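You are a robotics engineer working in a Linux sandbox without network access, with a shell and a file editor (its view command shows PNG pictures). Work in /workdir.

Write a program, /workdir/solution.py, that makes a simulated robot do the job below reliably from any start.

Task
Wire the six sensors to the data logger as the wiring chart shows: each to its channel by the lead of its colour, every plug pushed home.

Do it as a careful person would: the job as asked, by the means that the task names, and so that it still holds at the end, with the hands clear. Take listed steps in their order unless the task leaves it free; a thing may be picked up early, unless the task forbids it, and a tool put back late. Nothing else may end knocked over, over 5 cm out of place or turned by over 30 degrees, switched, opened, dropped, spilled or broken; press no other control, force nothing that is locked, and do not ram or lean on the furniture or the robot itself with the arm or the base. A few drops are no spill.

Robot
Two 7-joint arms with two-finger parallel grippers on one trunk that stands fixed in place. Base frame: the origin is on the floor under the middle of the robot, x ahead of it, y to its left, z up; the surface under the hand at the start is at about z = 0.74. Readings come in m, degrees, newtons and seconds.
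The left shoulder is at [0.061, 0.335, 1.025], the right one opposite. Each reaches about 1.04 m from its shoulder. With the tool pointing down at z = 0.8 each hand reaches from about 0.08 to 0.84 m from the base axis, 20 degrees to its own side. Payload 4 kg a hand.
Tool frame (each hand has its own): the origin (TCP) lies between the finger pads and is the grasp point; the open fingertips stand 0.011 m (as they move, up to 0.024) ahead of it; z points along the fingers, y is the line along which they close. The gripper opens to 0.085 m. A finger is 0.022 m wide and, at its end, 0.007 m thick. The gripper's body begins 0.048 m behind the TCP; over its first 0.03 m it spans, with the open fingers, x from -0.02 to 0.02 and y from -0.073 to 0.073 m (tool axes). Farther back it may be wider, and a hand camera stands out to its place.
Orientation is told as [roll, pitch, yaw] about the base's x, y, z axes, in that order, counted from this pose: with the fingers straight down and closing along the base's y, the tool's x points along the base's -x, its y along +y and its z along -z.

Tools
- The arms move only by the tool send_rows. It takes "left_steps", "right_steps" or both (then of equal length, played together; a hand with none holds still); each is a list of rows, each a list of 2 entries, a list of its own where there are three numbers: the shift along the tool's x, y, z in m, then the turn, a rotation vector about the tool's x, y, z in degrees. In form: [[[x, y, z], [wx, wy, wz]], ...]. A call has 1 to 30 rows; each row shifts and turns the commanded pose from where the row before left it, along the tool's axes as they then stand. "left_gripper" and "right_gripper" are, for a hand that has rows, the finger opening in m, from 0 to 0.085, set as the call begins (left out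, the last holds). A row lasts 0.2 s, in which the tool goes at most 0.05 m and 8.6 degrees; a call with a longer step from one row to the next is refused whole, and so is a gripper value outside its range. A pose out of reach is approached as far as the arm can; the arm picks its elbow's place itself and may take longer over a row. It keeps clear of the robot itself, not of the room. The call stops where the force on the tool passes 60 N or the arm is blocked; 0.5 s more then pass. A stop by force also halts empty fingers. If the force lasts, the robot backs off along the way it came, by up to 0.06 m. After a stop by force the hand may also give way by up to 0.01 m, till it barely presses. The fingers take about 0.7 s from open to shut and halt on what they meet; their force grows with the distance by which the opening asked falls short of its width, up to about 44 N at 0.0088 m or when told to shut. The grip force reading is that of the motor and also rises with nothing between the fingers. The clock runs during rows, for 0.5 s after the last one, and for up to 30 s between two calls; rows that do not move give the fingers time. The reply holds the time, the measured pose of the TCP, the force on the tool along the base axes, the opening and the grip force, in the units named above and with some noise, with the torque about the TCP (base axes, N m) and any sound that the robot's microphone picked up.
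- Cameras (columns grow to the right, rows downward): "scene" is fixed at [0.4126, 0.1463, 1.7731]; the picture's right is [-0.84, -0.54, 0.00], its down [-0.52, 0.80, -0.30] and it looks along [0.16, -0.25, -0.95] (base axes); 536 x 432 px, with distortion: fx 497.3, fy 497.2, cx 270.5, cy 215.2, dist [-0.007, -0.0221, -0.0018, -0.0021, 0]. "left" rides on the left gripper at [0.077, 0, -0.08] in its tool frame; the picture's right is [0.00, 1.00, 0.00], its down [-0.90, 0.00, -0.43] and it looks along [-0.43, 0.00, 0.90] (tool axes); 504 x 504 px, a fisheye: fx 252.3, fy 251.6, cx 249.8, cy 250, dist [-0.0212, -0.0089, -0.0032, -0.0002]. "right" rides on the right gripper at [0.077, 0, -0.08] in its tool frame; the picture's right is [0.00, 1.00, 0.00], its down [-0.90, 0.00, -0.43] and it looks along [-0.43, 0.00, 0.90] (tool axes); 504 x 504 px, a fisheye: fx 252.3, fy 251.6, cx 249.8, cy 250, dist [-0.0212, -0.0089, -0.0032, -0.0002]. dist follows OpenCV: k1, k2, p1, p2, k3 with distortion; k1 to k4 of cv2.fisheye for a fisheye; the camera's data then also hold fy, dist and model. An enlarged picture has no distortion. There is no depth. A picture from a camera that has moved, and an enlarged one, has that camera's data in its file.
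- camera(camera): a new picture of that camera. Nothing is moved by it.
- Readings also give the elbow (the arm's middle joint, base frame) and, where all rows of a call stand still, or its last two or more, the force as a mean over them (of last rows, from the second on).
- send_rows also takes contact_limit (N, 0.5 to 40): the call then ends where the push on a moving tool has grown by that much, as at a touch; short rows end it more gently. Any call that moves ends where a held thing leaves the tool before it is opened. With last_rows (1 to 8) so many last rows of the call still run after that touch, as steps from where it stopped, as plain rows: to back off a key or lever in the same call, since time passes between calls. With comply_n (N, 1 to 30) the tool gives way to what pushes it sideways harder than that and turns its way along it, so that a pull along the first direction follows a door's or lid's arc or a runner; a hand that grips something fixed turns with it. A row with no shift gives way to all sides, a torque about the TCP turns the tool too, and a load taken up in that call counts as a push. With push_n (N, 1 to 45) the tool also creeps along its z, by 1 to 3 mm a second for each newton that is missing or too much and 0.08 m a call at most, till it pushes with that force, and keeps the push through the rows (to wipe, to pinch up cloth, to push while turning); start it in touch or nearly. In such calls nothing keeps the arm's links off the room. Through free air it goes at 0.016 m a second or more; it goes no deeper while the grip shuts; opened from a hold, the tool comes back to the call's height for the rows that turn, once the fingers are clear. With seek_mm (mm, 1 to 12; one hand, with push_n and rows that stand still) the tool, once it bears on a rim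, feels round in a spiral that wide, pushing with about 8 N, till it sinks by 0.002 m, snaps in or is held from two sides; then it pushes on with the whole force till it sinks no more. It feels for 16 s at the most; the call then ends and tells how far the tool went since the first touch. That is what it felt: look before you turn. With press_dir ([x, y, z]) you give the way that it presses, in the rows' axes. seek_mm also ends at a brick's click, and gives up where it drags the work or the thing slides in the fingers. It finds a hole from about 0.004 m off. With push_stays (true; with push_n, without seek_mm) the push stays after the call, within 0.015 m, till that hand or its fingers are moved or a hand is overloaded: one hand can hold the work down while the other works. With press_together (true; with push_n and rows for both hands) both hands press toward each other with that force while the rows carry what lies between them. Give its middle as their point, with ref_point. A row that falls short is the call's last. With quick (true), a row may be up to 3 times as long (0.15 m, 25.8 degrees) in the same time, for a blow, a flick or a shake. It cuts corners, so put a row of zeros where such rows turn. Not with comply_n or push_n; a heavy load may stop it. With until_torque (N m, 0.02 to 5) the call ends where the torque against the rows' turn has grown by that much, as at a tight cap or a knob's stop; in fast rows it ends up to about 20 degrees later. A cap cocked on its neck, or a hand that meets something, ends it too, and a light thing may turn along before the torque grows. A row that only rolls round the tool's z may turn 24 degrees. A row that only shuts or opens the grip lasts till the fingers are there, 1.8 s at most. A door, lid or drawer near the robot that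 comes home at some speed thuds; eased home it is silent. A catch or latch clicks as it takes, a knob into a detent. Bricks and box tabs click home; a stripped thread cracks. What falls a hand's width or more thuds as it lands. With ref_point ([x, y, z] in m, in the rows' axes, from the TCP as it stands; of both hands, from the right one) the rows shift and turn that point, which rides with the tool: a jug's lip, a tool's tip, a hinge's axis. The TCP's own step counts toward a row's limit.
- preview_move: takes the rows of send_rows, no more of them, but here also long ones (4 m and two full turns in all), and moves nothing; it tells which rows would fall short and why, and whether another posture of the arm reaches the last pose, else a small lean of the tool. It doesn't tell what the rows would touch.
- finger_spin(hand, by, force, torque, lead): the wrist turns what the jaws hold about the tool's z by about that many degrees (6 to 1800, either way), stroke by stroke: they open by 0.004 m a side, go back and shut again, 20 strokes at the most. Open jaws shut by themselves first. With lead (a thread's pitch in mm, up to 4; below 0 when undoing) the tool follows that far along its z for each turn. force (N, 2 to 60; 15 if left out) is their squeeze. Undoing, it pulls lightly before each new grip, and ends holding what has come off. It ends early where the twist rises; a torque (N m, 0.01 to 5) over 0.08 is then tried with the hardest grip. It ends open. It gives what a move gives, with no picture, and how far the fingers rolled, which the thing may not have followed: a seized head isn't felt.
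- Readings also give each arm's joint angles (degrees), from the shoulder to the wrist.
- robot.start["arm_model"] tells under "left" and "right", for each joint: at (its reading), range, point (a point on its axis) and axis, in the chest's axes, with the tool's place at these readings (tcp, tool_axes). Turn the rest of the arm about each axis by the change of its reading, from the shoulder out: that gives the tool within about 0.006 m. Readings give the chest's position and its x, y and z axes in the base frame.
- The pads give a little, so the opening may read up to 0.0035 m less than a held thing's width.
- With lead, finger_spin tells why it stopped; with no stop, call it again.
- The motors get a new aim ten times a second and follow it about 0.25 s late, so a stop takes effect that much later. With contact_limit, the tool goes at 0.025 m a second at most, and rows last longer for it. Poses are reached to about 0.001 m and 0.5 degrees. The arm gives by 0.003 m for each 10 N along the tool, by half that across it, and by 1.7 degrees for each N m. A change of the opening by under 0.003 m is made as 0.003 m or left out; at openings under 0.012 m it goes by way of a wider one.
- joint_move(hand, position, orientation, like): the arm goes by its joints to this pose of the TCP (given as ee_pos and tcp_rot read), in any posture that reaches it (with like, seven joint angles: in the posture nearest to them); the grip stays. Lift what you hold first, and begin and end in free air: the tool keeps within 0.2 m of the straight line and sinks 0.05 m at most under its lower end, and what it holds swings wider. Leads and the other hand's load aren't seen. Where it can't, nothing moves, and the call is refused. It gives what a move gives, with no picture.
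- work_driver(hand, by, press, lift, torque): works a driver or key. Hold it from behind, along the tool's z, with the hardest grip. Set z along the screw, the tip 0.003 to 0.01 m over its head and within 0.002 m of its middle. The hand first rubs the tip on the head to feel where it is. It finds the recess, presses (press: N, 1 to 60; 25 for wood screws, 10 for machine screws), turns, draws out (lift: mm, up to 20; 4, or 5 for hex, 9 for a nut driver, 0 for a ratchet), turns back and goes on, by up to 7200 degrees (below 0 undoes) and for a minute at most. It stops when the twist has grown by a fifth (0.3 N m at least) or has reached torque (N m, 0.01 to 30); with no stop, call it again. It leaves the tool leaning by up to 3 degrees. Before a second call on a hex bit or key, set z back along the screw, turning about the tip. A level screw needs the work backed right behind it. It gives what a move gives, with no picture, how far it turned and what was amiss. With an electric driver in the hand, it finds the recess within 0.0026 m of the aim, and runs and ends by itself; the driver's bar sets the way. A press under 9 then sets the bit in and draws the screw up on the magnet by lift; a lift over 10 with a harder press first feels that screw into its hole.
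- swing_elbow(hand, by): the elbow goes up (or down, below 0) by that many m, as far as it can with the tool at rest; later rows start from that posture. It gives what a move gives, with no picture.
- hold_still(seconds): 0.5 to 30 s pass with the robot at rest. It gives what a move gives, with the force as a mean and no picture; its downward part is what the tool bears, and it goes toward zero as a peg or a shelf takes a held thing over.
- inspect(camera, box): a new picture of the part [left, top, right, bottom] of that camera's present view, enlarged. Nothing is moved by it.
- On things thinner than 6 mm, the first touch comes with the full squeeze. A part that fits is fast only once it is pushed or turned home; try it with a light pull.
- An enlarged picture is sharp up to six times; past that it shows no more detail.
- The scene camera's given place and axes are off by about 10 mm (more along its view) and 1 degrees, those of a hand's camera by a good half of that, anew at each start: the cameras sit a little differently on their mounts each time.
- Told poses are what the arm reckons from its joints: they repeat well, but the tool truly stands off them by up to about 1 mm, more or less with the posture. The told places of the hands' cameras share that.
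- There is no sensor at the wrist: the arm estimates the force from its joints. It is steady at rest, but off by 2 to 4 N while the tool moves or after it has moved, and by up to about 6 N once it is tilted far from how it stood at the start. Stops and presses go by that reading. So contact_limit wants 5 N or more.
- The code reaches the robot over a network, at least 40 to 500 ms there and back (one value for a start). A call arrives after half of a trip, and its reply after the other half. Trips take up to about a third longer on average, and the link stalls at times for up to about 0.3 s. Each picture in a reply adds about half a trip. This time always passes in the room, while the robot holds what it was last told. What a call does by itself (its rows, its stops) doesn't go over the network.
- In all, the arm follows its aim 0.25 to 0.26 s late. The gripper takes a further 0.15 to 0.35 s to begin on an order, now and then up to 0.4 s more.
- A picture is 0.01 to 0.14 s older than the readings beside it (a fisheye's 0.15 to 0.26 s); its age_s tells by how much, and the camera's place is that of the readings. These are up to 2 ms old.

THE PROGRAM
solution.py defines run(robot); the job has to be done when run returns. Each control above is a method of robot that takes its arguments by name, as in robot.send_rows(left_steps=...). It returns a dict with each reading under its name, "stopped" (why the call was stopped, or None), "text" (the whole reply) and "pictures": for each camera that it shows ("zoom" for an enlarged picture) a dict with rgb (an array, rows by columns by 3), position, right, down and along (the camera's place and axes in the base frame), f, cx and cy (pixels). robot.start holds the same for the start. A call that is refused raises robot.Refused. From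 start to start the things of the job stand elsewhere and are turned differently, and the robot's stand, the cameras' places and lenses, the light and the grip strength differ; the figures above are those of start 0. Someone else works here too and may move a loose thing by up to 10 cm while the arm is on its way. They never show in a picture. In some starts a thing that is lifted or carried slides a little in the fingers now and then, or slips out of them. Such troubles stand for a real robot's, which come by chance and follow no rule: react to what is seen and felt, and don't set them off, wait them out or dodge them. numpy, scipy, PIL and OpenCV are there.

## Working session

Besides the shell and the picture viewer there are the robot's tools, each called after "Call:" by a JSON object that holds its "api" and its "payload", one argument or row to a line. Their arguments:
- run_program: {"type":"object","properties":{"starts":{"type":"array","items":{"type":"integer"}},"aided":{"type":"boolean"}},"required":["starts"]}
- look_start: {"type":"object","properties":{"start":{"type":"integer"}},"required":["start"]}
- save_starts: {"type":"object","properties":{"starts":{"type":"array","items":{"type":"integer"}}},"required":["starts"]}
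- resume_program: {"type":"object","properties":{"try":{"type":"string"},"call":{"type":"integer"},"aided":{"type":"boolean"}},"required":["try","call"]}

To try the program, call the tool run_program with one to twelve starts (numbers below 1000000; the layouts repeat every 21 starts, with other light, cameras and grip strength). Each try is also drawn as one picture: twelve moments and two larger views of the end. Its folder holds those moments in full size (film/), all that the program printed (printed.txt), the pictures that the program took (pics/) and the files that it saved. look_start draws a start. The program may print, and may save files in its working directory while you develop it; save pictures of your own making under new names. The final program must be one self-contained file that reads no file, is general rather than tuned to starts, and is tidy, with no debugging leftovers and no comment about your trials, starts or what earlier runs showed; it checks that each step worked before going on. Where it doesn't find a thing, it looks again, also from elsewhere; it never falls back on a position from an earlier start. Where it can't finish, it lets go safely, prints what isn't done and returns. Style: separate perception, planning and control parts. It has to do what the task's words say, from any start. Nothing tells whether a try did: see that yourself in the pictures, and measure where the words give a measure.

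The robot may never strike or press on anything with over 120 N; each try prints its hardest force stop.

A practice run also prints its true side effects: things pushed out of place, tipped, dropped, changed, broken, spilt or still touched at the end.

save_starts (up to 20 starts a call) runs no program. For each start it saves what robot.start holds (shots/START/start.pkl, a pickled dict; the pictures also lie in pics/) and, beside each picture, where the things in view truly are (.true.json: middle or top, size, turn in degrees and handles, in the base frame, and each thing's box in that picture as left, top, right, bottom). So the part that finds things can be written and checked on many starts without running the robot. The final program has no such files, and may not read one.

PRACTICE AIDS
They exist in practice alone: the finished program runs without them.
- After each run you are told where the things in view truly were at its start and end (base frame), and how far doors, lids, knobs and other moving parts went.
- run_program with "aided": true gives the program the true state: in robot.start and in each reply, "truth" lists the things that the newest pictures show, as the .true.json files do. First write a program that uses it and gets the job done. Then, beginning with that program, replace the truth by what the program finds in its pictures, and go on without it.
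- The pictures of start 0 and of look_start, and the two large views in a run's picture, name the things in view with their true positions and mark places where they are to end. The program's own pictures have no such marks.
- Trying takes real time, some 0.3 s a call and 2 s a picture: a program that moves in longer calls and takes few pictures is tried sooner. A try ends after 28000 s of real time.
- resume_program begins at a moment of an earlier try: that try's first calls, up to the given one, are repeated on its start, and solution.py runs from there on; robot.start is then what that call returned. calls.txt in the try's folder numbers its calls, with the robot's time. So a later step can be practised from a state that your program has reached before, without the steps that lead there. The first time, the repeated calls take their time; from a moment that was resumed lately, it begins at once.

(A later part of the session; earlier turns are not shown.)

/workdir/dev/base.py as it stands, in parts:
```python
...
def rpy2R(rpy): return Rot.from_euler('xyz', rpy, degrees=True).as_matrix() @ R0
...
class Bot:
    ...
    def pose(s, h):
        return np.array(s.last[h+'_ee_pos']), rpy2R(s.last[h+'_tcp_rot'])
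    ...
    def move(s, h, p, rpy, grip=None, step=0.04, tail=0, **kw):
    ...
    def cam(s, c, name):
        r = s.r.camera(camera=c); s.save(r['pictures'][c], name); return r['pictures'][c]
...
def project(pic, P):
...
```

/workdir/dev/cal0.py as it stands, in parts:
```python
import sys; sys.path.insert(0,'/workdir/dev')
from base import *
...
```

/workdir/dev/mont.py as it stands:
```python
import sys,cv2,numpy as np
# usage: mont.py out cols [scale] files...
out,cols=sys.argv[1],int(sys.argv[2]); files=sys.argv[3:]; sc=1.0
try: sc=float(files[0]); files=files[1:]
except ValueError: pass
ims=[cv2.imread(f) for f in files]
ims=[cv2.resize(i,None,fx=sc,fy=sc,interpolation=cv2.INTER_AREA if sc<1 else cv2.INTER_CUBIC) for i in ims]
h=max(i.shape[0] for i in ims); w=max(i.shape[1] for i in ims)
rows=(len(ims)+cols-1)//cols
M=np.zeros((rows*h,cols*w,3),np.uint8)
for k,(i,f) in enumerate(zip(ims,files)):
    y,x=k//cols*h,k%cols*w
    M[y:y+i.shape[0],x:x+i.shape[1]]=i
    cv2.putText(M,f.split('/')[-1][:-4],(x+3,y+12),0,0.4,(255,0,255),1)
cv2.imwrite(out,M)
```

View /workdir/tmp/a.png

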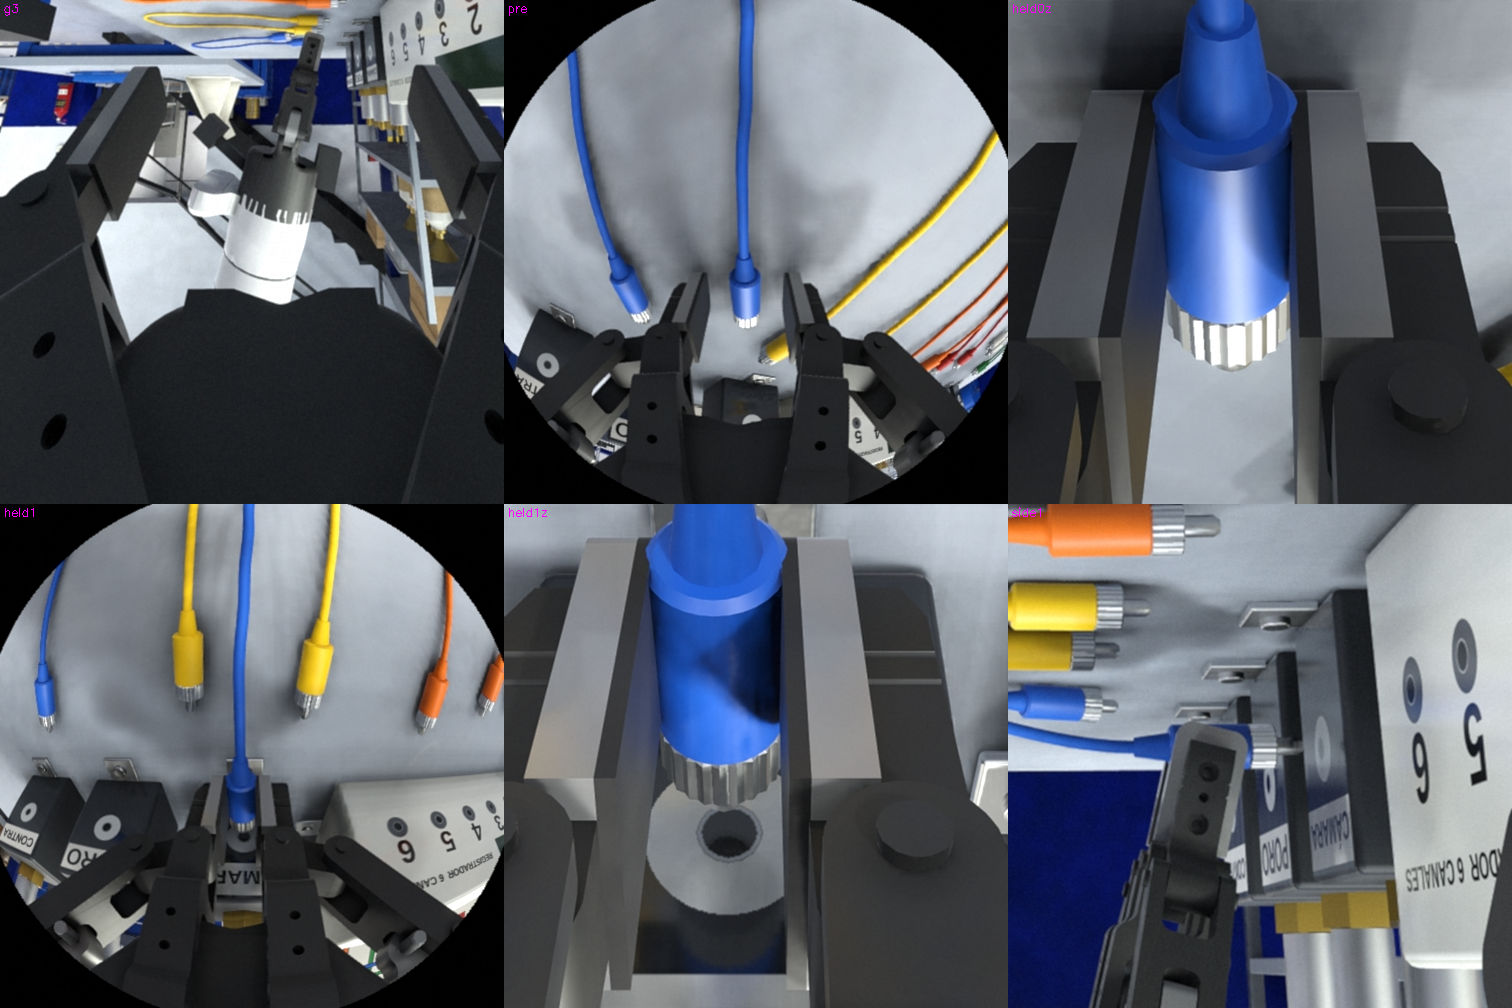

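```bash
cd /workdir; cat >> dev/base.py <<'EOF'
def rel(b,h,d,n=1,tail=2,**kw):
    p,R=b.pose(h)
    rows=[[(R.T@np.array(d,float)/n).tolist(),[0,0,0]]]*n+[[[0,0,0],[0,0,0]]]*tail
    l=b.last=b.r.send_rows(**{h+'_steps':rows},**kw)
    extra={k:v for k,v in l.items() if not k.startswith(('left_','right_','chest','text','pictures','time_s','stopped'))}
    print('rel',d,l[h+'_ee_pos'],l[h+'_tcp_rot'],'F',l.get(h+'_mean force',l[h+'_force']),'T',l[h+'_wrist_torque'],l[h+'_opening'],l['stopped'],extra,l['time_s'])
    return l
EOF
cat dev/base.py > solution.py; cat >> solution.py <<'EOF'
def run(robot):
    b = Bot(robot)
    print(robot.start.keys())
    b.last=robot.hold_still(seconds=0.5)
    rel(b,'right',[0.004,0,0.0005])
    for i in range(22):
        l=rel(b,'right',[0.001,0,0])
        if abs(l['right_force'][0])>40: break
        if i in (3,8): robot.inspect(camera='left',box=[252,254,336,338])
    robot.inspect(camera='left',box=[252,254,336,338])
    robot.inspect(camera='right',box=[200,265,300,365])
    rel(b,'right',[-0.003,0,0])
    rel(b,'right',[0,0,0],right_gripper=0.03)
    robot.inspect(camera='left',box=[252,254,336,338])
    rel(b,'right',[-0.01,0,0.04],n=2)
    robot.inspect(camera='left',box=[252,254,336,338])
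    robot.camera(camera='right')
EOF
```

```text
(no output)
```

Call:
{"api": "resume_program", "payload": {
  "try": "005_start0",
  "call": 19
}}

```text
start 0: the program ran to its end; ended at 69 s after 34 calls; force stops 0; side effects: none; picture: runs/006_start0/film.png
truly, at the start (base frame, m): red lead middle [0.478, -0.126, 0.744]; red plug middle [0.589, -0.053, 0.747], turned -68.0 degrees; red plug middle [0.605, -0.112, 0.747], turned -73.0 degrees; green lead middle [0.493, 0.236, 0.743]; green plug middle [0.623, 0.239, 0.747], turned -102.0 degrees; green plug middle [0.611, 0.181, 0.747], turned -102.0 degrees; yellow lead middle [0.494, -0.316, 0.743]; yellow plug middle [0.623, -0.295, 0.747], turned -94.0 degrees; yellow plug middle [0.618, -0.356, 0.747], turned -94.0 degrees; blue lead middle [0.487, -0.488, 0.743]; blue plug middle [0.583, -0.401, 0.747], turned -61.0 degrees; blue plug middle [0.612, -0.453, 0.747], turned -61.0 degrees; white lead middle [0.417, 0.069, 0.743]; white plug middle [0.547, 0.07, 0.747], turned -103.0 degrees; white plug middle [0.534, 0.011, 0.747], turned -103.0 degrees; orange lead middle [0.495, -0.19, 0.744]
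truly, at the end (base frame, m): red lead middle [0.478, -0.126, 0.744]; red plug middle [0.589, -0.053, 0.747], turned -68.0 degrees; red plug middle [0.605, -0.112, 0.747], turned -73.0 degrees; green lead middle [0.493, 0.236, 0.743]; green plug middle [0.623, 0.239, 0.747], turned -102.0 degrees; green plug middle [0.611, 0.181, 0.747], turned -102.0 degrees; yellow lead middle [0.494, -0.316, 0.743]; yellow plug middle [0.623, -0.295, 0.747], turned -94.0 degrees; yellow plug middle [0.618, -0.356, 0.747], turned -94.0 degrees; blue lead middle [0.54, -0.361, 0.754]; blue plug middle [0.688, -0.33, 0.785], turned -90.0 degrees; blue plug middle [0.628, -0.459, 0.747], turned -110.0 degrees; white lead middle [0.417, 0.069, 0.743]; white plug middle [0.547, 0.07, 0.747], turned -103.0 degrees; white plug middle [0.534, 0.011, 0.747], turned -103.0 degrees; orange lead middle [0.495, -0.19, 0.744]
01, 0, 0] [0.6769, -0.3296, 0.8046] [0.1, -14.3, 0.1] F [-11.3, 0.24, 3.06] T [-0.11, -0.27, 0.11] 0.0139 None {"right joints allow a turn about the tool's z of": [360.0, -40.0]} 51.5
rel [0.001, 0, 0] [0.6776, -0.3299, 0.8047] [0.1, -14.3, 0.1] F [-11.57, 0.47, 3.19] T [-0.1, -0.3, 0.12] 0.0139 None {"right joints allow a turn about the tool's z of": [360.0, -40.0]} 52.8
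rel [0.001, 0, 0] [0.6787, -0.3297, 0.8045] [0.1, -14.3, 0.1] F [-11.88, 0.02, 2.99] T [0.08, -0.35, 0.13] 0.0139 None {"right joints allow a turn about the tool's z of": [360.0, -40.0], 'heard': 'snap'} 54.0
rel [0.001, 0, 0] [0.6792, -0.3297, 0.8045] [0.1, -14.2, 0.2] F [-12.46, -0.34, 3.24] T [0.12, -0.31, 0.1] 0.0139 None {"right joints allow a turn about the tool's z of": [360.0, -40.0]} 55.2
rel [0.001, 0, 0] [0.6792, -0.3297, 0.8046] [0.1, -14.1, 0.1] F [-14.28, -0.79, 4.05] T [0.12, -0.27, 0.1] 0.0139 None {"right joints allow a turn about the tool's z of": [360.0, -40.0]} 56.5
rel [0.001, 0, 0] [0.6795, -0.3296, 0.8047] [0.1, -13.9, 0.1] F [-16.66, -0.61, 4.84] T [0.1, -0.21, 0.1] 0.0139 None {"right joints allow a turn about the tool's z of": [360.0, -40.0]} 57.7
rel [0.001, 0, 0] [0.6796, -0.3296, 0.8048] [0.1, -13.8, 0.1] F [-18.9, -0.53, 5.6] T [0.13, -0.17, 0.1] 0.0139 None {"right joints allow a turn about the tool's z of": [360.0, -40.0]} 59.0
rel [0.001, 0, 0] [0.6796, -0.3296, 0.8048] [0.1, -13.7, 0.1] F [-18.96, -0.58, 5.73] T [0.12, -0.15, 0.1] 0.0139 None {"right joints allow a turn about the tool's z of": [360.0, -40.0]} 60.2
rel [0.001, 0, 0] [0.6797, -0.3296, 0.8049] [0.1, -13.6, 0.1] F [-21.74, -0.53, 6.4] T [0.1, -0.13, 0.09] 0.0139 None {"right joints allow a turn about the tool's z of": [360.0, -40.0]} 61.5
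rel [0.001, 0, 0] [0.6797, -0.3295, 0.8049] [0.1, -13.4, 0.1] F [-23.85, -1.11, 7.08] T [0.1, -0.09, 0.08] 0.0139 None {"right joints allow a turn about the tool's z of": [360.0, -40.0]} 62.7
rel [-0.003, 0, 0] [0.6796, -0.3295, 0.8049] [0.1, -13.6, 0.1] F [-18.88, -0.66, 5.6] T [0.1, -0.13, 0.09] 0.0139 None {"right joints allow a turn about the tool's z of": [360.0, -40.0]} 64.4
rel [0, 0, 0] [0.6796, -0.3296, 0.8049] [0.1, -13.6, 0.1] F [-0.88, -1.31, -0.68] T [0.16, -0.3, 0.11] 0.0303 None {"right joints allow a turn about the tool's z of": [360.0, -40.0]} 66.9
rel [-0.01, 0, 0.04] [0.6761, -0.3298, 0.845] [0.2, -14.7, 0.1] F [-0.24, -1.08, -0.84] T [0.17, -0.17, -0.03] 0.0303 None {"right joints allow a turn about the tool's z of": [360.0, -40.0]} 68.5
```

```bash
cd /workdir/runs/006_start0; sed -e 's/{"right joints[^]]*\]/{/' printed.txt | cut -c1-170 | head -18; ls pics/*.png; python3 ../../dev/mont.py ../../tmp/a.png 4 0.75 $(ls pics/*zoom.png) $(ls pics/*right.png | tail -1)
```

```text
dict_keys(['stopped', 'text', 'time_s', 'left_ee_pos', 'left_tcp_rot', 'left_force', 'left_wrist_torque', 'left_opening', 'left_grip_force', 'left_joint angles', 'left_el
rel [0.004, 0, 0.0005] [0.6676, -0.33, 0.8049] [-0.1, -14.9, 0.0] F [-0.92, -0.6, -0.69] T [0.13, -0.37, 0.0] 0.0139 None {} 34.9
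rel [0.001, 0, 0] [0.6686, -0.3297, 0.8049] [-0.1, -14.9, 0.0] F [0.11, 0.31, -0.47] T [-0.01, -0.25, 0.0] 0.0139 None {} 36.1
rel [0.001, 0, 0] [0.6699, -0.3297, 0.8054] [-0.1, -14.9, 0.0] F [0.62, 0.47, 0.23] T [-0.01, -0.11, 0.02] 0.0139 None {} 37.4
rel [0.001, 0, 0] [0.6699, -0.3297, 0.8053] [-0.1, -14.9, 0.1] F [0.77, 0.77, 0.42] T [0.0, -0.09, 0.03] 0.0139 None {} 38.6
rel [0.001, 0, 0] [0.6708, -0.3295, 0.8052] [-0.1, -15.0, 0.1] F [-1.23, 0.46, 2.0] T [0.01, -0.23, 0.09] 0.0139 None {} 39.9
rel [0.001, 0, 0] [0.6718, -0.3295, 0.8052] [-0.1, -14.9, 0.1] F [-2.73, 1.1, 2.86] T [-0.11, -0.19, 0.06] 0.0139 None {} 41.4
rel [0.001, 0, 0] [0.6721, -0.3295, 0.8051] [-0.1, -14.9, 0.1] F [-3.34, 1.09, 3.14] T [-0.1, -0.2, 0.06] 0.0139 None {} 42.6
rel [0.001, 0, 0] [0.673, -0.3298, 0.8053] [-0.1, -14.8, 0.1] F [-5.53, 1.55, 4.28] T [-0.2, -0.22, 0.01] 0.0139 None {} 43.9
rel [0.001, 0, 0] [0.6734, -0.3298, 0.8053] [-0.1, -14.7, 0.1] F [-6.54, 1.36, 4.11] T [-0.2, -0.21, 0.04] 0.0139 None {} 45.1
rel [0.001, 0, 0] [0.6739, -0.3297, 0.8054] [-0.1, -14.7, 0.1] F [-8.33, 0.96, 3.73] T [-0.14, -0.19, 0.02] 0.0139 None {} 46.3
rel [0.001, 0, 0] [0.6742, -0.3297, 0.8053] [-0.1, -14.6, 0.1] F [-9.49, 0.87, 3.81] T [-0.13, -0.23, 0.03] 0.0139 None {} 47.8
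rel [0.001, 0, 0] [0.675, -0.3297, 0.8046] [-0.1, -14.5, 0.1] F [-10.09, 0.03, 3.29] T [-0.02, -0.12, 0.16] 0.0139 None {} 49.0
rel [0.001, 0, 0] [0.6752, -0.3297, 0.8046] [-0.1, -14.4, 0.1] F [-11.11, -0.03, 3.05] T [0.0, -0.07, 0.17] 0.0139 None {} 50.3
rel [0.001, 0, 0] [0.6769, -0.3296, 0.8046] [0.1, -14.3, 0.1] F [-11.3, 0.24, 3.06] T [-0.11, -0.27, 0.11] 0.0139 None {} 51.5
rel [0.001, 0, 0] [0.6776, -0.3299, 0.8047] [0.1, -14.3, 0.1] F [-11.57, 0.47, 3.19] T [-0.1, -0.3, 0.12] 0.0139 None {} 52.8
rel [0.001, 0, 0] [0.6787, -0.3297, 0.8045] [0.1, -14.3, 0.1] F [-11.88, 0.02, 2.99] T [0.08, -0.35, 0.13] 0.0139 None {, 'heard': 'snap'} 54.0
rel [0.001, 0, 0] [0.6792, -0.3297, 0.8045] [0.1, -14.2, 0.2] F [-12.46, -0.34, 3.24] T [0.12, -0.31, 0.1] 0.0139 None {} 55.2
pics/023_scene.png
pics/031_zoom.png
pics/038_zoom.png
pics/055_zoom.png
pics/056_zoom.png
pics/060_zoom.png
pics/062_zoom.png
pics/063_right.png
```

View /workdir/tmp/a.png

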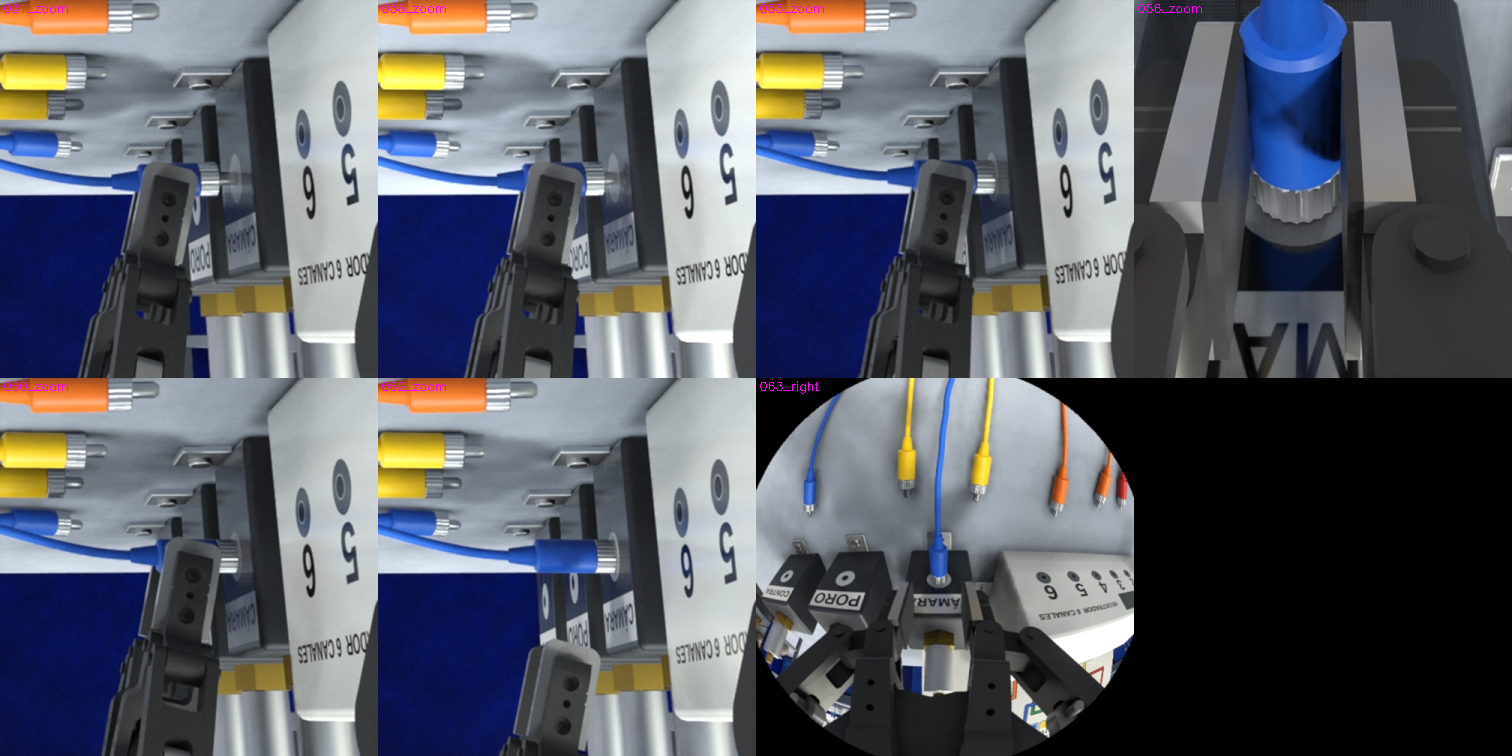

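```bash
cd /workdir; python3 - <<'EOF'
import sys; sys.path.insert(0,'/workdir/dev')
from base import *
def top(pic,z=0.745,res=0.0025):
    xs=np.arange(0.85,0.2,-res); ys=np.arange(0.55,-0.7,-res)
    X,Y=np.meshgrid(xs,ys,indexing='ij'); q=project(pic,np.stack([X,Y,0*X+z],-1)).astype(np.float32)
    return cv2.remap(pic['rgb'],q[...,0],q[...,1],cv2.INTER_LINEAR)[:,:,::-1]
ims=[]
for i in range(20):
    s=pickle.load(open(f'shots/{i}/start.pkl','rb'))
    im=top(s['pictures']['right' if i%2==0 else 'left']).copy(); cv2.putText(im,str(i),(3,14),0,0.5,(255,0,255),1); ims.append(im)
cv2.imwrite('tmp/a.png',np.vstack([np.hstack(ims[i:i+4]) for i in range(0,20,4)]))
EOF
```

```text
(no output)
```

View /workdir/tmp/a.png

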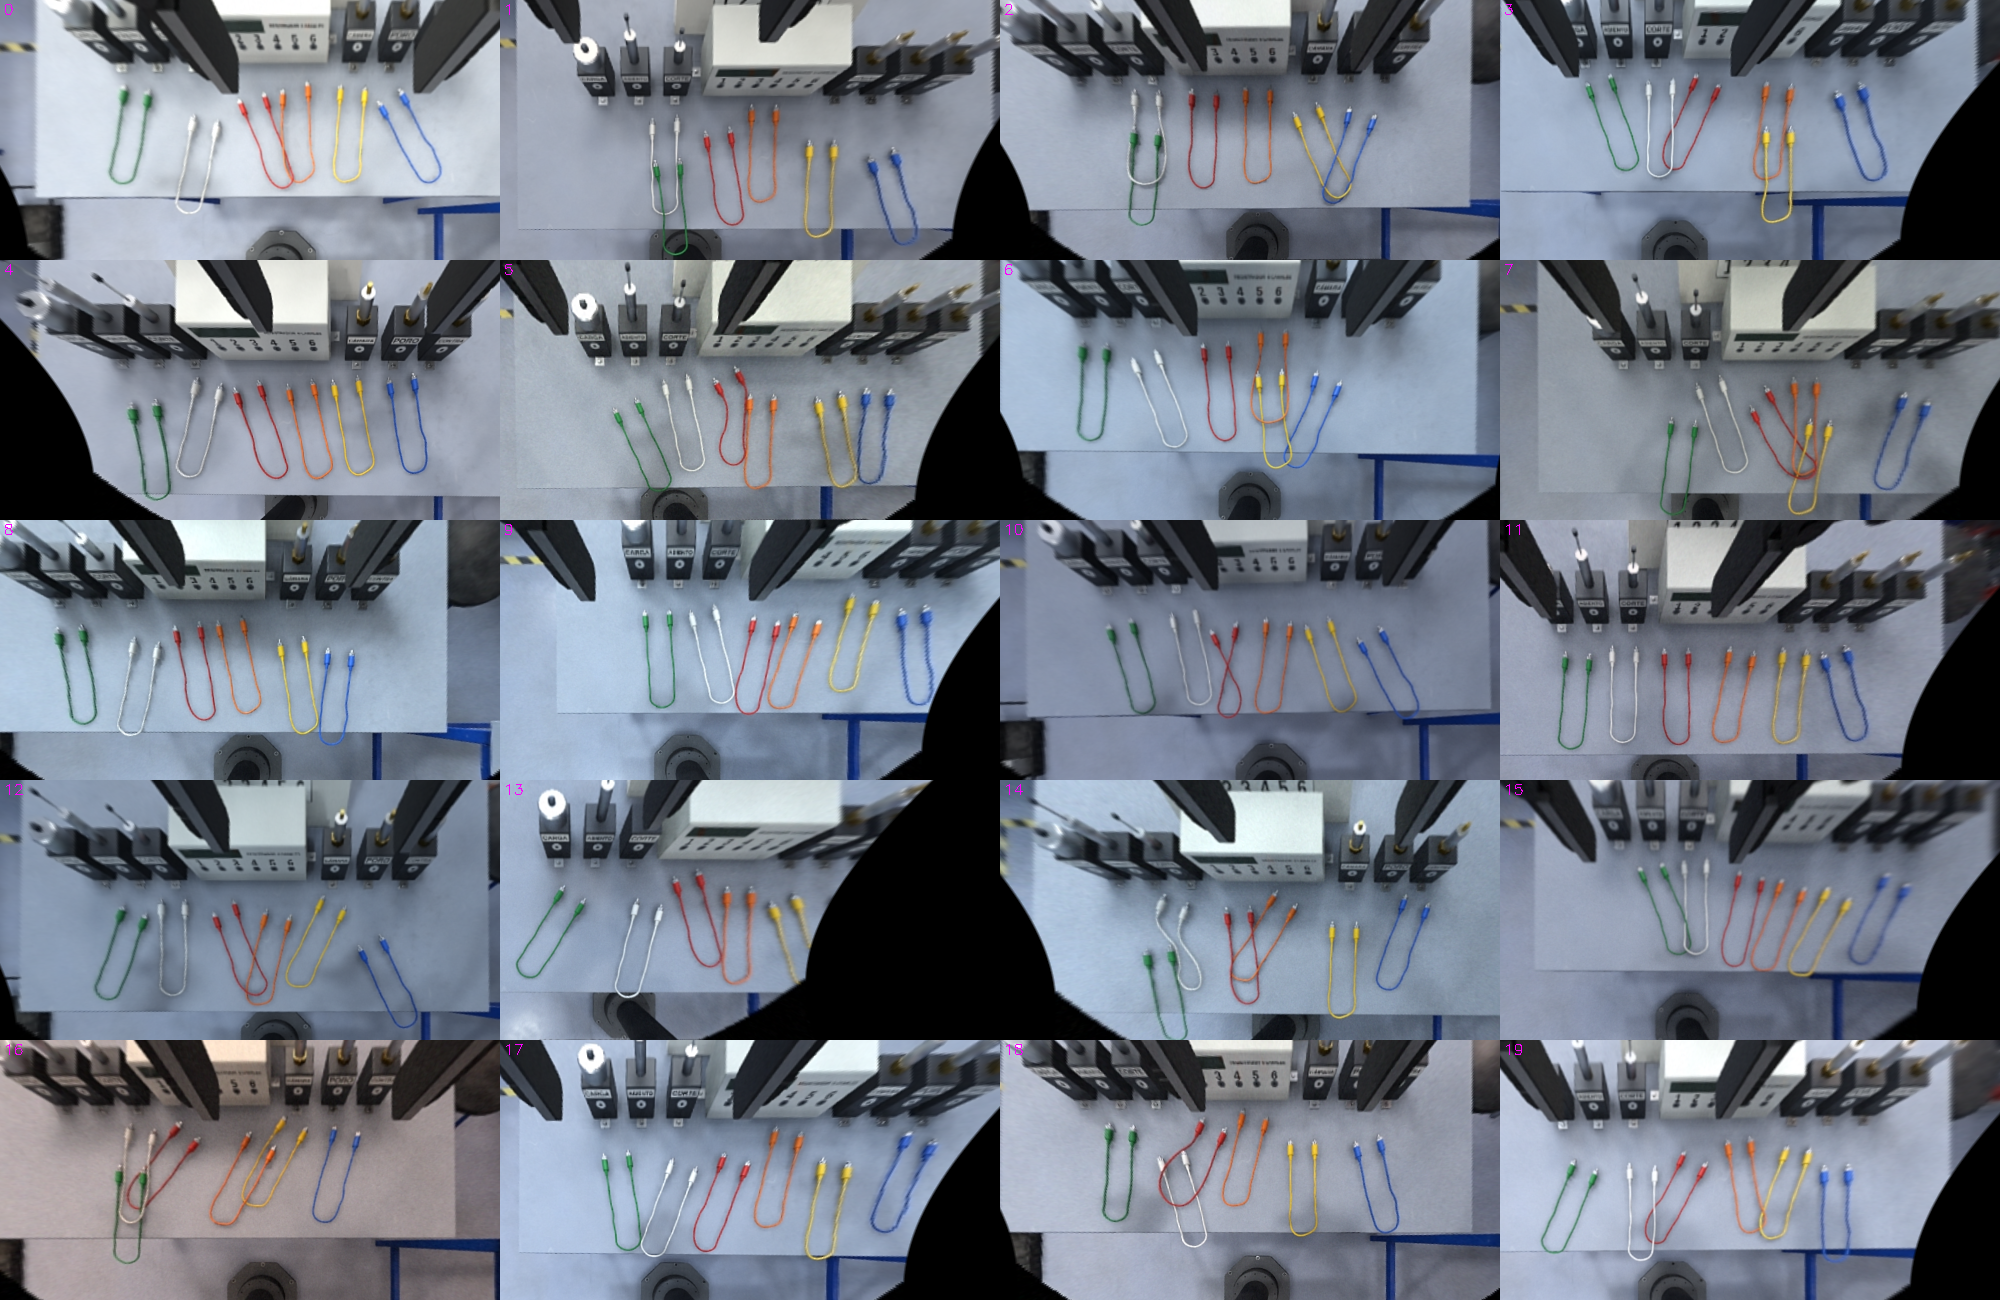

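```bash
cd /workdir; cat dev/base.py > solution.py; cat >> solution.py <<'EOF'
def run(robot):
    b = Bot(robot)
    def prev(h, poses):
        p0,Ra=b.pose(h); rows=[]
        for p,rpy in poses:
            R=rpy2R(rpy); p=np.array(p)
            rows.append([(Ra.T@(p-p0)).tolist(), np.degrees(Rot.from_matrix(Ra.T@R).as_rotvec()).tolist()]); p0,Ra=p,R
        t=time.time()
        try: r=robot.preview_move(**{h+'_steps':rows})
        except robot.Refused as e: print('refused',e); return
        print(h,poses[-1],round(time.time()-t,1),{k:v for k,v in r.items() if k!='text'},'\n   ',r['text'])
    prev('left',[([0.68,0.40,0.80],[0,-15,0])])
    prev('left',[([0.68,-0.20,0.80],[0,-15,0])])
    prev('left',[([0.55,0.20,0.80],[0,-15,0])]+[([0.55,0.20,0.80],[0,-15,y]) for y in range(-15,-181,-15)])
    prev('left',[([0.55,0.20,0.80],[0,-15,0])]+[([0.55,0.20,0.80],[0,-15,y]) for y in range(15,181,15)])
    prev('right',[([0.55,-0.20,0.80],[0,-15,0])]+[([0.55,-0.20,0.80],[0,-15,y]) for y in range(15,181,15)])
    prev('right',[([0.55,-0.20,0.80],[0,-15,0])]+[([0.55,-0.20,0.80],[0,-15,y]) for y in range(-15,-181,-15)])
    prev('right',[([0.55,-0.20,0.80],[0,-15,0])]+[([0.68,y/100,0.80],[0,-15,0]) for y in range(-20,-70,-5)])
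    prev('right',[([0.55,-0.20,0.80],[0,-15,0])]+[([0.58,y/100,0.80],[0,-15,0]) for y in range(-20,-70,-5)])
    def show(h):
        print('   ',b.last[h+'_joint angles'],b.last[h+'_elbow'])
    b.move('left',[0.45,0.35,1.05],[0,-15,0]); show('left')
    for p,y in [([0.55,-0.2,0.82],0),([0.55,-0.4,0.82],0),([0.55,-0.55,0.82],0),([0.55,-0.55,0.82],30),([0.55,-0.55,0.82],60),([0.55,-0.3,0.82],60),([0.55,-0.3,0.82],90),([0.55,-0.3,0.82],120),([0.55,-0.1,0.82],120),([0.55,-0.1,0.82],0),([0.55,-0.1,0.82],-90),([0.55,0.1,0.82],0),([0.55,0.25,0.82],0),([0.55,-0.3,0.82],0)]:
        b.move('right',p,[0,-15,y]); show('right')
EOF
```

```text
(no output)
```

Call:
{"api": "run_program", "payload": {
  "starts": [0]
}}

```text
start 0: the program ran to its end; ended at 31 s after 23 calls; force stops 0; side effects: none; picture: runs/007_start0/film.png
truly, at the start (base frame, m): red lead middle [0.478, -0.126, 0.744]; red plug middle [0.589, -0.053, 0.747], turned -68.0 degrees; red plug middle [0.605, -0.112, 0.747], turned -73.0 degrees; green lead middle [0.493, 0.236, 0.743]; green plug middle [0.623, 0.239, 0.747], turned -102.0 degrees; green plug middle [0.611, 0.181, 0.747], turned -102.0 degrees; yellow lead middle [0.494, -0.316, 0.743]; yellow plug middle [0.623, -0.295, 0.747], turned -94.0 degrees; yellow plug middle [0.618, -0.356, 0.747], turned -94.0 degrees; blue lead middle [0.487, -0.488, 0.743]; blue plug middle [0.583, -0.401, 0.747], turned -61.0 degrees; blue plug middle [0.612, -0.453, 0.747], turned -61.0 degrees; white lead middle [0.417, 0.069, 0.743]; white plug middle [0.547, 0.07, 0.747], turned -103.0 degrees; white plug middle [0.534, 0.011, 0.747], turned -103.0 degrees; orange lead middle [0.495, -0.19, 0.744]
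truly, at the end (base frame, m): red lead middle [0.478, -0.126, 0.744]; red plug middle [0.589, -0.053, 0.747], turned -68.0 degrees; red plug middle [0.605, -0.112, 0.747], turned -73.0 degrees; green lead middle [0.493, 0.236, 0.743]; green plug middle [0.623, 0.239, 0.747], turned -102.0 degrees; green plug middle [0.611, 0.181, 0.747], turned -102.0 degrees; yellow lead middle [0.494, -0.316, 0.743]; yellow plug middle [0.623, -0.295, 0.747], turned -94.0 degrees; yellow plug middle [0.618, -0.356, 0.747], turned -94.0 degrees; blue lead middle [0.487, -0.488, 0.743]; blue plug middle [0.583, -0.401, 0.747], turned -61.0 degrees; blue plug middle [0.612, -0.453, 0.747], turned -61.0 degrees; white lead middle [0.417, 0.069, 0.743]; white plug middle [0.547, 0.07, 0.747], turned -103.0 degrees; white plug middle [0.534, 0.011, 0.747], turned -103.0 degrees; orange lead middle [0.495, -0.19, 0.744]
 134.1] [0.2729, -0.5491, 1.3151]
move right [ 0.55 -0.55  0.82] -> [0.5495, -0.5501, 0.8201] [-0.1, -14.9, 0.1] F [-0.8, -0.1, -0.7] op 0.0853 0.1 None [] t 9.8 0.8
    [-61.7, 53.5, -57.8, 99.6, 58.9, 44.4, 160.2] [0.2109, -0.629, 1.2791]
move right [ 0.55 -0.55  0.82] -> [0.5503, -0.5499, 0.8205] [0.1, -14.8, 23.2] F [-0.7, -0.3, 0.5] op 0.0853 0.0 None [] t 11.8 1.1
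    [-66.9, 90.4, -105.8, 94.8, 90.2, 91.0, 175.4] [0.2131, -0.722, 1.0281]
move right [ 0.55 -0.55  0.82] -> [0.5503, -0.5498, 0.8205] [0.0, -14.7, 23.2] F [-0.8, -0.3, 0.5] op 0.0853 0.0 None [] t 12.7 0.7
    [-66.9, 90.3, -105.7, 94.8, 90.2, 91.0, 175.3] [0.213, -0.722, 1.0292]
move right [ 0.55 -0.3   0.82] -> [0.549, -0.5032, 0.8187] [0.0, -14.7, 29.9] F [1.4, 0.6, -0.2] op 0.0853 0.1 None [] t 13.7 0.6
    [-63.4, 91.8, -107.5, 98.2, 90.5, 92.9, 175.4] [0.236, -0.7121, 1.0168]
move right [ 0.55 -0.3   0.82] -> [0.5485, -0.5026, 0.8188] [0.1, -14.7, 29.9] F [1.9, 0.9, 1.0] op 0.0853 0.0 None [] t 14.6 0.5
    [-63.0, 92.8, -108.7, 98.4, 91.3, 94.3, 175.3] [0.2379, -0.7109, 1.0098]
move right [ 0.55 -0.3   0.82] -> [0.5485, -0.5027, 0.8187] [0.1, -14.7, 29.9] F [1.7, 0.8, 0.8] op 0.0853 0.1 None [] t 15.4 0.5
    [-63.0, 92.8, -108.7, 98.3, 91.3, 94.2, 175.3] [0.2379, -0.7109, 1.0098]
move right [ 0.55 -0.1   0.82] -> [0.5481, -0.5005, 0.8177] [0.1, -14.7, 30.4] F [-1.2, -0.4, 0.3] op 0.0853 0.0 None [] t 16.2 0.5
    [-62.9, 92.8, -108.5, 98.5, 91.2, 94.1, 175.5] [0.2389, -0.7111, 1.0101]
move right [ 0.55 -0.1   0.82] -> [0.5506, -0.0993, 0.8214] [-0.1, -15.0, -0.1] F [-1.2, -1.5, 0.2] op 0.0853 0.0 None [] t 19.1 1.5
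    [-9.2, 84.2, -98.4, 98.2, 98.2, 97.2, 92.0] [0.4711, -0.4099, 1.0739]
move right [ 0.55 -0.1   0.82] -> [0.5498, -0.1002, 0.8195] [0.2, -14.8, -90.2] F [-0.3, 2.0, -2.4] op 0.0853 0.1 None [] t 22.4 1.9
    [2.4, 75.4, -80.8, 73.7, 77.6, 99.8, 15.8] [0.4661, -0.324, 1.137]
move right [0.55 0.1  0.82] -> [0.5493, 0.1, 0.8198] [-0.1, -14.8, 0.0] F [-0.2, -1.7, -0.6] op 0.0853 0.1 None [] t 25.6 1.6
    [18.1, 77.6, -83.5, 69.3, 90.9, 87.7, 93.0] [0.4529, -0.2131, 1.1209]
move right [0.55 0.25 0.82] -> [0.5492, 0.2303, 0.8205] [-0.2, -14.9, 0.3] F [-0.4, -0.9, -0.7] op 0.0853 0.0 None [] t 27.1 1.2
    [40.2, 80.9, -81.5, 34.1, 92.2, 88.8, 106.6] [0.384, -0.0709, 1.098]
move right [ 0.55 -0.3   0.82] -> [0.5488, -0.3009, 0.8174] [0.3, -15.3, -0.2] F [0.7, 0.0, 0.4] op 0.0853 0.0 None [] t 30.8 1.9
    [-39.7, 76.7, -91.5, 110.8, 91.5, 81.6, 107.4] [0.366, -0.6, 1.128]
```

```bash
cd /workdir/runs/007_start0; cut -c1-900 printed.txt
```

```text
left ([0.68, 0.4, 0.8], [0, -15, 0]) 0.1 {'stopped': None, 'every row is in reach': '', 'pictures': {}} 
    every row is in reach
left ([0.68, -0.2, 0.8], [0, -15, 0]) 0.3 {'stopped': None, 'left hand would fall short': 'row 1 (row 1: joint 4 at its end (1 is at the shoulder); short by 0.038 m and 1.0 degrees; no clear posture reaches the last pose from here; it does with the tool turned by [-10.0, -11.0, -3.0] degrees about the base axes)', 'pictures': {}} 
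    left hand would fall short: row 1 (row 1: joint 4 at its end (1 is at the shoulder); short by 0.038 m and 1.0 degrees; no clear posture reaches the last pose from here; it does with the tool turned by [-10.0, -11.0, -3.0] degrees about the base axes)
left ([0.55, 0.2, 0.8], [0, -15, -180]) 0.3 {'stopped': None, 'left hand would fall short': 'row 6, 7, 8, 9, 10, 11, 12, 13 (row 6: joint 7 at its end (1 is at the shoulder); short by 0.0 m and 10.0 degrees; another posture of the arm reaches the last pose)', 'pictures': {}} 
    left hand would fall short: row 6, 7, 8, 9, 10, 11, 12, 13 (row 6: joint 7 at its end (1 is at the shoulder); short by 0.0 m and 10.0 degrees; another posture of the arm reaches the last pose)
left ([0.55, 0.2, 0.8], [0, -15, 180]) 0.1 {'stopped': None, 'every row is in reach': '', 'pictures': {}} 
    every row is in reach
right ([0.55, -0.2, 0.8], [0, -15, 180]) 0.3 {'stopped': None, 'right hand would fall short': 'row 6, 7, 8, 9, 10, 11, 12, 13 (row 6: joint 7 at its end (1 is at the shoulder); short by 0.0 m and 10.0 degrees; another posture of the arm reaches the last pose)', 'pictures': {}} 
    right hand would fall short: row 6, 7, 8, 9, 10, 11, 12, 13 (row 6: joint 7 at its end (1 is at the shoulder); short by 0.0 m and 10.0 degrees; another posture of the arm reaches the last pose)
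right ([0.55, -0.2, 0.8], [0, -15, -180]) 0.1 {'stopped': None, 'every row is in reach': '', 'pictures': {}} 
    every row is in reach
right ([0.68, -0.65, 0.8], [0, -15, 0]) 0.1 {'stopped': None, 'every row is in reach': '', 'pictures': {}} 
    every row is in reach
right ([0.58, -0.65, 0.8], [0, -15, 0]) 0.1 {'stopped': None, 'every row is in reach': '', 'pictures': {}} 
    every row is in reach
move left [0.45 0.35 1.05] -> [0.4504, 0.3498, 1.0498] [0.0, -15.1, 0.1] F [0.4, 2.1, 0.8] op 0.0853 0.0 None [] t 3.8 1.4
    [-66.7, 7.7, -69.2, 104.9, 9.0, 57.4, 174.7] [0.0709, 0.3801, 1.4428]
move right [ 0.55 -0.2   0.82] -> [0.5489, -0.1998, 0.82] [0.1, -14.9, -0.1] F [0.0, 0.0, -0.9] op 0.0853 0.1 None [] t 6.4 1.3
    [-13.9, 46.0, -49.2, 107.0, 64.7, 43.0, 107.9] [0.3491, -0.4091, 1.321]
move right [ 0.55 -0.4   0.82] -> [0.5514, -0.4011, 0.8209] [0.0, -15.3, 0.0] F [-0.8, 1.4, -0.6] op 0.0853 0.0 None [] t 8.2 1.2
    [-44.3, 47.1, -53.9, 109.4, 64.1, 39.0, 134.1] [0.2729, -0.5491, 1.3151]
move right [ 0.55 -0.55  0.82] -> [0.5495, -0.5501, 0.8201] [-0.1, -14.9, 0.1] F [-0.8, -0.1, -0.7] op 0.0853 0.1 None [] t 9.8 0.8
    [-61.7, 53.5, -57.8, 99.6, 58.9, 44.4, 160.2] [0.2109, -0.629, 1.2791]
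move right [ 0.55 -0.55  0.82] -> [0.5503, -0.5499, 0.8205] [0.1, -14.8, 23.2] F [-0.7, -0.3, 0.5] op 0.0853 0.0 None [] t 11.8 1.1
    [-66.9, 90.4, -105.8, 94.8, 90.2, 91.0, 175.4] [0.2131, -0.722, 1.0281]
move right [ 0.55 -0.55  0.82] -> [0.5503, -0.5498, 0.8205] [0.0, -14.7, 23.2] F [-0.8, -0.3, 0.5] op 0.0853 0.0 None [] t 12.7 0.7
    [-66.9, 90.3, -105.7, 94.8, 90.2, 91.0, 175.3] [0.213, -0.722, 1.0292]
move right [ 0.55 -0.3   0.82] -> [0.549, -0.5032, 0.8187] [0.0, -14.7, 29.9] F [1.4, 0.6, -0.2] op 0.0853 0.1 None [] t 13.7 0.6
    [-63.4, 91.8, -107.5, 98.2, 90.5, 92.9, 175.4] [0.236, -0.7121, 1.0168]
move right [ 0.55 -0.3   0.82] -> [0.5485, -0.5026, 0.8188] [0.1, -14.7, 29.9] F [1.9, 0.9, 1.0] op 0.0853 0.0 None [] t 14.6 0.5
    [-63.0, 92.8, -108.7, 98.4, 91.3, 94.3, 175.3] [0.2379, -0.7109, 1.0098]
move right [ 0.55 -0.3   0.82] -> [0.5485, -0.5027, 0.8187] [0.1, -14.7, 29.9] F [1.7, 0.8, 0.8] op 0.0853 0.1 None [] t 15.4 0.5
    [-63.0, 92.8, -108.7, 98.3, 91.3, 94.2, 175.3] [0.2379, -0.7109, 1.0098]
move right [ 0.55 -0.1   0.82] -> [0.5481, -0.5005, 0.8177] [0.1, -14.7, 30.4] F [-1.2, -0.4, 0.3] op 0.0853 0.0 None [] t 16.2 0.5
    [-62.9, 92.8, -108.5, 98.5, 91.2, 94.1, 175.5] [0.2389, -0.7111, 1.0101]
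move right [ 0.55 -0.1   0.82] -> [0.5506, -0.0993, 0.8214] [-0.1, -15.0, -0.1] F [-1.2, -1.5, 0.2] op 0.0853 0.0 None [] t 19.1 1.5
    [-9.2, 84.2, -98.4, 98.2, 98.2, 97.2, 92.0] [0.4711, -0.4099, 1.0739]
move right [ 0.55 -0.1   0.82] -> [0.5498, -0.1002, 0.8195] [0.2, -14.8, -90.2] F [-0.3, 2.0, -2.4] op 0.0853 0.1 None [] t 22.4 1.9
    [2.4, 75.4, -80.8, 73.7, 77.6, 99.8, 15.8] [0.4661, -0.324, 1.137]
move right [0.55 0.1  0.82] -> [0.5493, 0.1, 0.8198] [-0.1, -14.8, 0.0] F [-0.2, -1.7, -0.6] op 0.0853 0.1 None [] t 25.6 1.6
    [18.1, 77.6, -83.5, 69.3, 90.9, 87.7, 93.0] [0.4529, -0.2131, 1.1209]
move right [0.55 0.25 0.82] -> [0.5492, 0.2303, 0.8205] [-0.2, -14.9, 0.3] F [-0.4, -0.9, -0.7] op 0.0853 0.0 None [] t 27.1 1.2
    [40.2, 80.9, -81.5, 34.1, 92.2, 88.8, 106.6] [0.384, -0.0709, 1.098]
move right [ 0.55 -0.3   0.82] -> [0.5488, -0.3009, 0.8174] [0.3, -15.3, -0.2] F [0.7, 0.0, 0.4] op 0.0853 0.0 None [] t 30.8 1.9
    [-39.7, 76.7, -91.5, 110.8, 91.5, 81.6, 107.4] [0.366, -0.6, 1.128]
```

```bash
cd /workdir; cat >> dev/base.py <<'EOF'
def top(pic,z=0.745,res=0.0015,x0=0.78,x1=0.25,y0=0.45,y1=-0.6):
    xs=np.arange(x0,x1,-res); ys=np.arange(y0,y1,-res)
    X,Y=np.meshgrid(xs,ys,indexing='ij'); q=project(pic,np.stack([X,Y,0*X+z],-1)).astype(np.float32)
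    return cv2.remap(pic['rgb'],q[...,0],q[...,1],cv2.INTER_LINEAR)[:,:,::-1]
EOF
cat dev/base.py > solution.py; cat >> solution.py <<'EOF'
def run(robot):
    b = Bot(robot); PI=-15; s=0.0207
    def grasp(h,c,head,pitch=PI):
        a=np.radians(head); ax=np.array([np.cos(a),np.sin(a),0])
        G=np.array([c[0],c[1],0.747])-ax*0.0032; R=rpy2R([0,pitch,head]); T=G-R[:,2]*s
        b.move(h,T+[0,0,0.05],R,tail=1,grip=0.03); b.move(h,T,R,tail=1,step=0.02); b.move(h,T,R,tail=3,grip=0.0); return T,R
    def shot(n,h='right'):
        cv2.imwrite(n+'.png',top(robot.camera(camera=h)['pictures'][h]))
    b.move('right',[0.52,-0.25,1.08],[0,10,0])
    shot('e0')
    # drag white right plug sideways with the left hand
    T,R=grasp('left',(0.534,0.011),-13)
    b.move('left',T+[0,0,0.04],R)
    b.move('left',[0.58,-0.1,0.81],[0,PI,0],step=0.03); shot('e1')
    b.move('left',[0.58,-0.1,0.768],[0,PI,0],step=0.02); b.move('left',[0.58,-0.1,0.768],[0,PI,0],tail=2,grip=0.03)
    b.move('left',[0.58,-0.1,0.85],[0,PI,0]); b.move('left',[0.5,0.3,0.9],[0,PI,0]); shot('e2')
    # green: lift by one plug and watch it hang
    T,R=grasp('left',(0.623,0.239),-12)
    b.move('right',[0.5,-0.2,1.0],[0,-50,70])
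    for k,z in enumerate([0.1,0.2,0.3,0.45]):
        b.move('left',T+[-0.08*min(1,z/0.2),0,z],R,step=0.03,tail=2); b.cam('right',f'h{k}')
    b.move('left',T+[-0.08,0,0.3],R,step=0.03,tail=2); b.cam('right',f'h4')
    b.move('left',T+[-0.2,0.03,0.15],R,step=0.03,tail=2); b.cam('right',f'h5')
    b.move('left',T+[-0.05,0.05,0.05],R,step=0.03,tail=2); b.cam('right',f'h6')
    b.move('left',T+[-0.05,0.05,0.001],R,step=0.02); b.move('left',T+[-0.05,0.05,0.001],R,tail=2,grip=0.03)
    b.move('left',T+[-0.05,0.1,0.3],[0,0,0]); shot('e3','left')
    b.move('left',[0.45,0.35,1.05],[0,0,0])
    # yellow: drag 0.33 m to the left with the right hand
    b.move('right',[0.55,-0.25,0.9],[0,PI,0])
    T,R=grasp('right',(0.623,-0.295),-4)
    b.move('right',T+[-0.01,0,0.06],R)
    b.move('right',[0.6,0.0,0.83],[0,PI,0],step=0.03)
    b.move('right',[0.64,0.0,0.768],[0,PI,0],step=0.02); b.move('right',[0.64,0.0,0.768],[0,PI,0],tail=2,grip=0.03)
    b.move('right',[0.62,0,0.85],[0,PI,0]); b.move('right',[0.52,-0.15,1.08],[0,10,0]); shot('e4')
EOF
```

```text
(no output)
```

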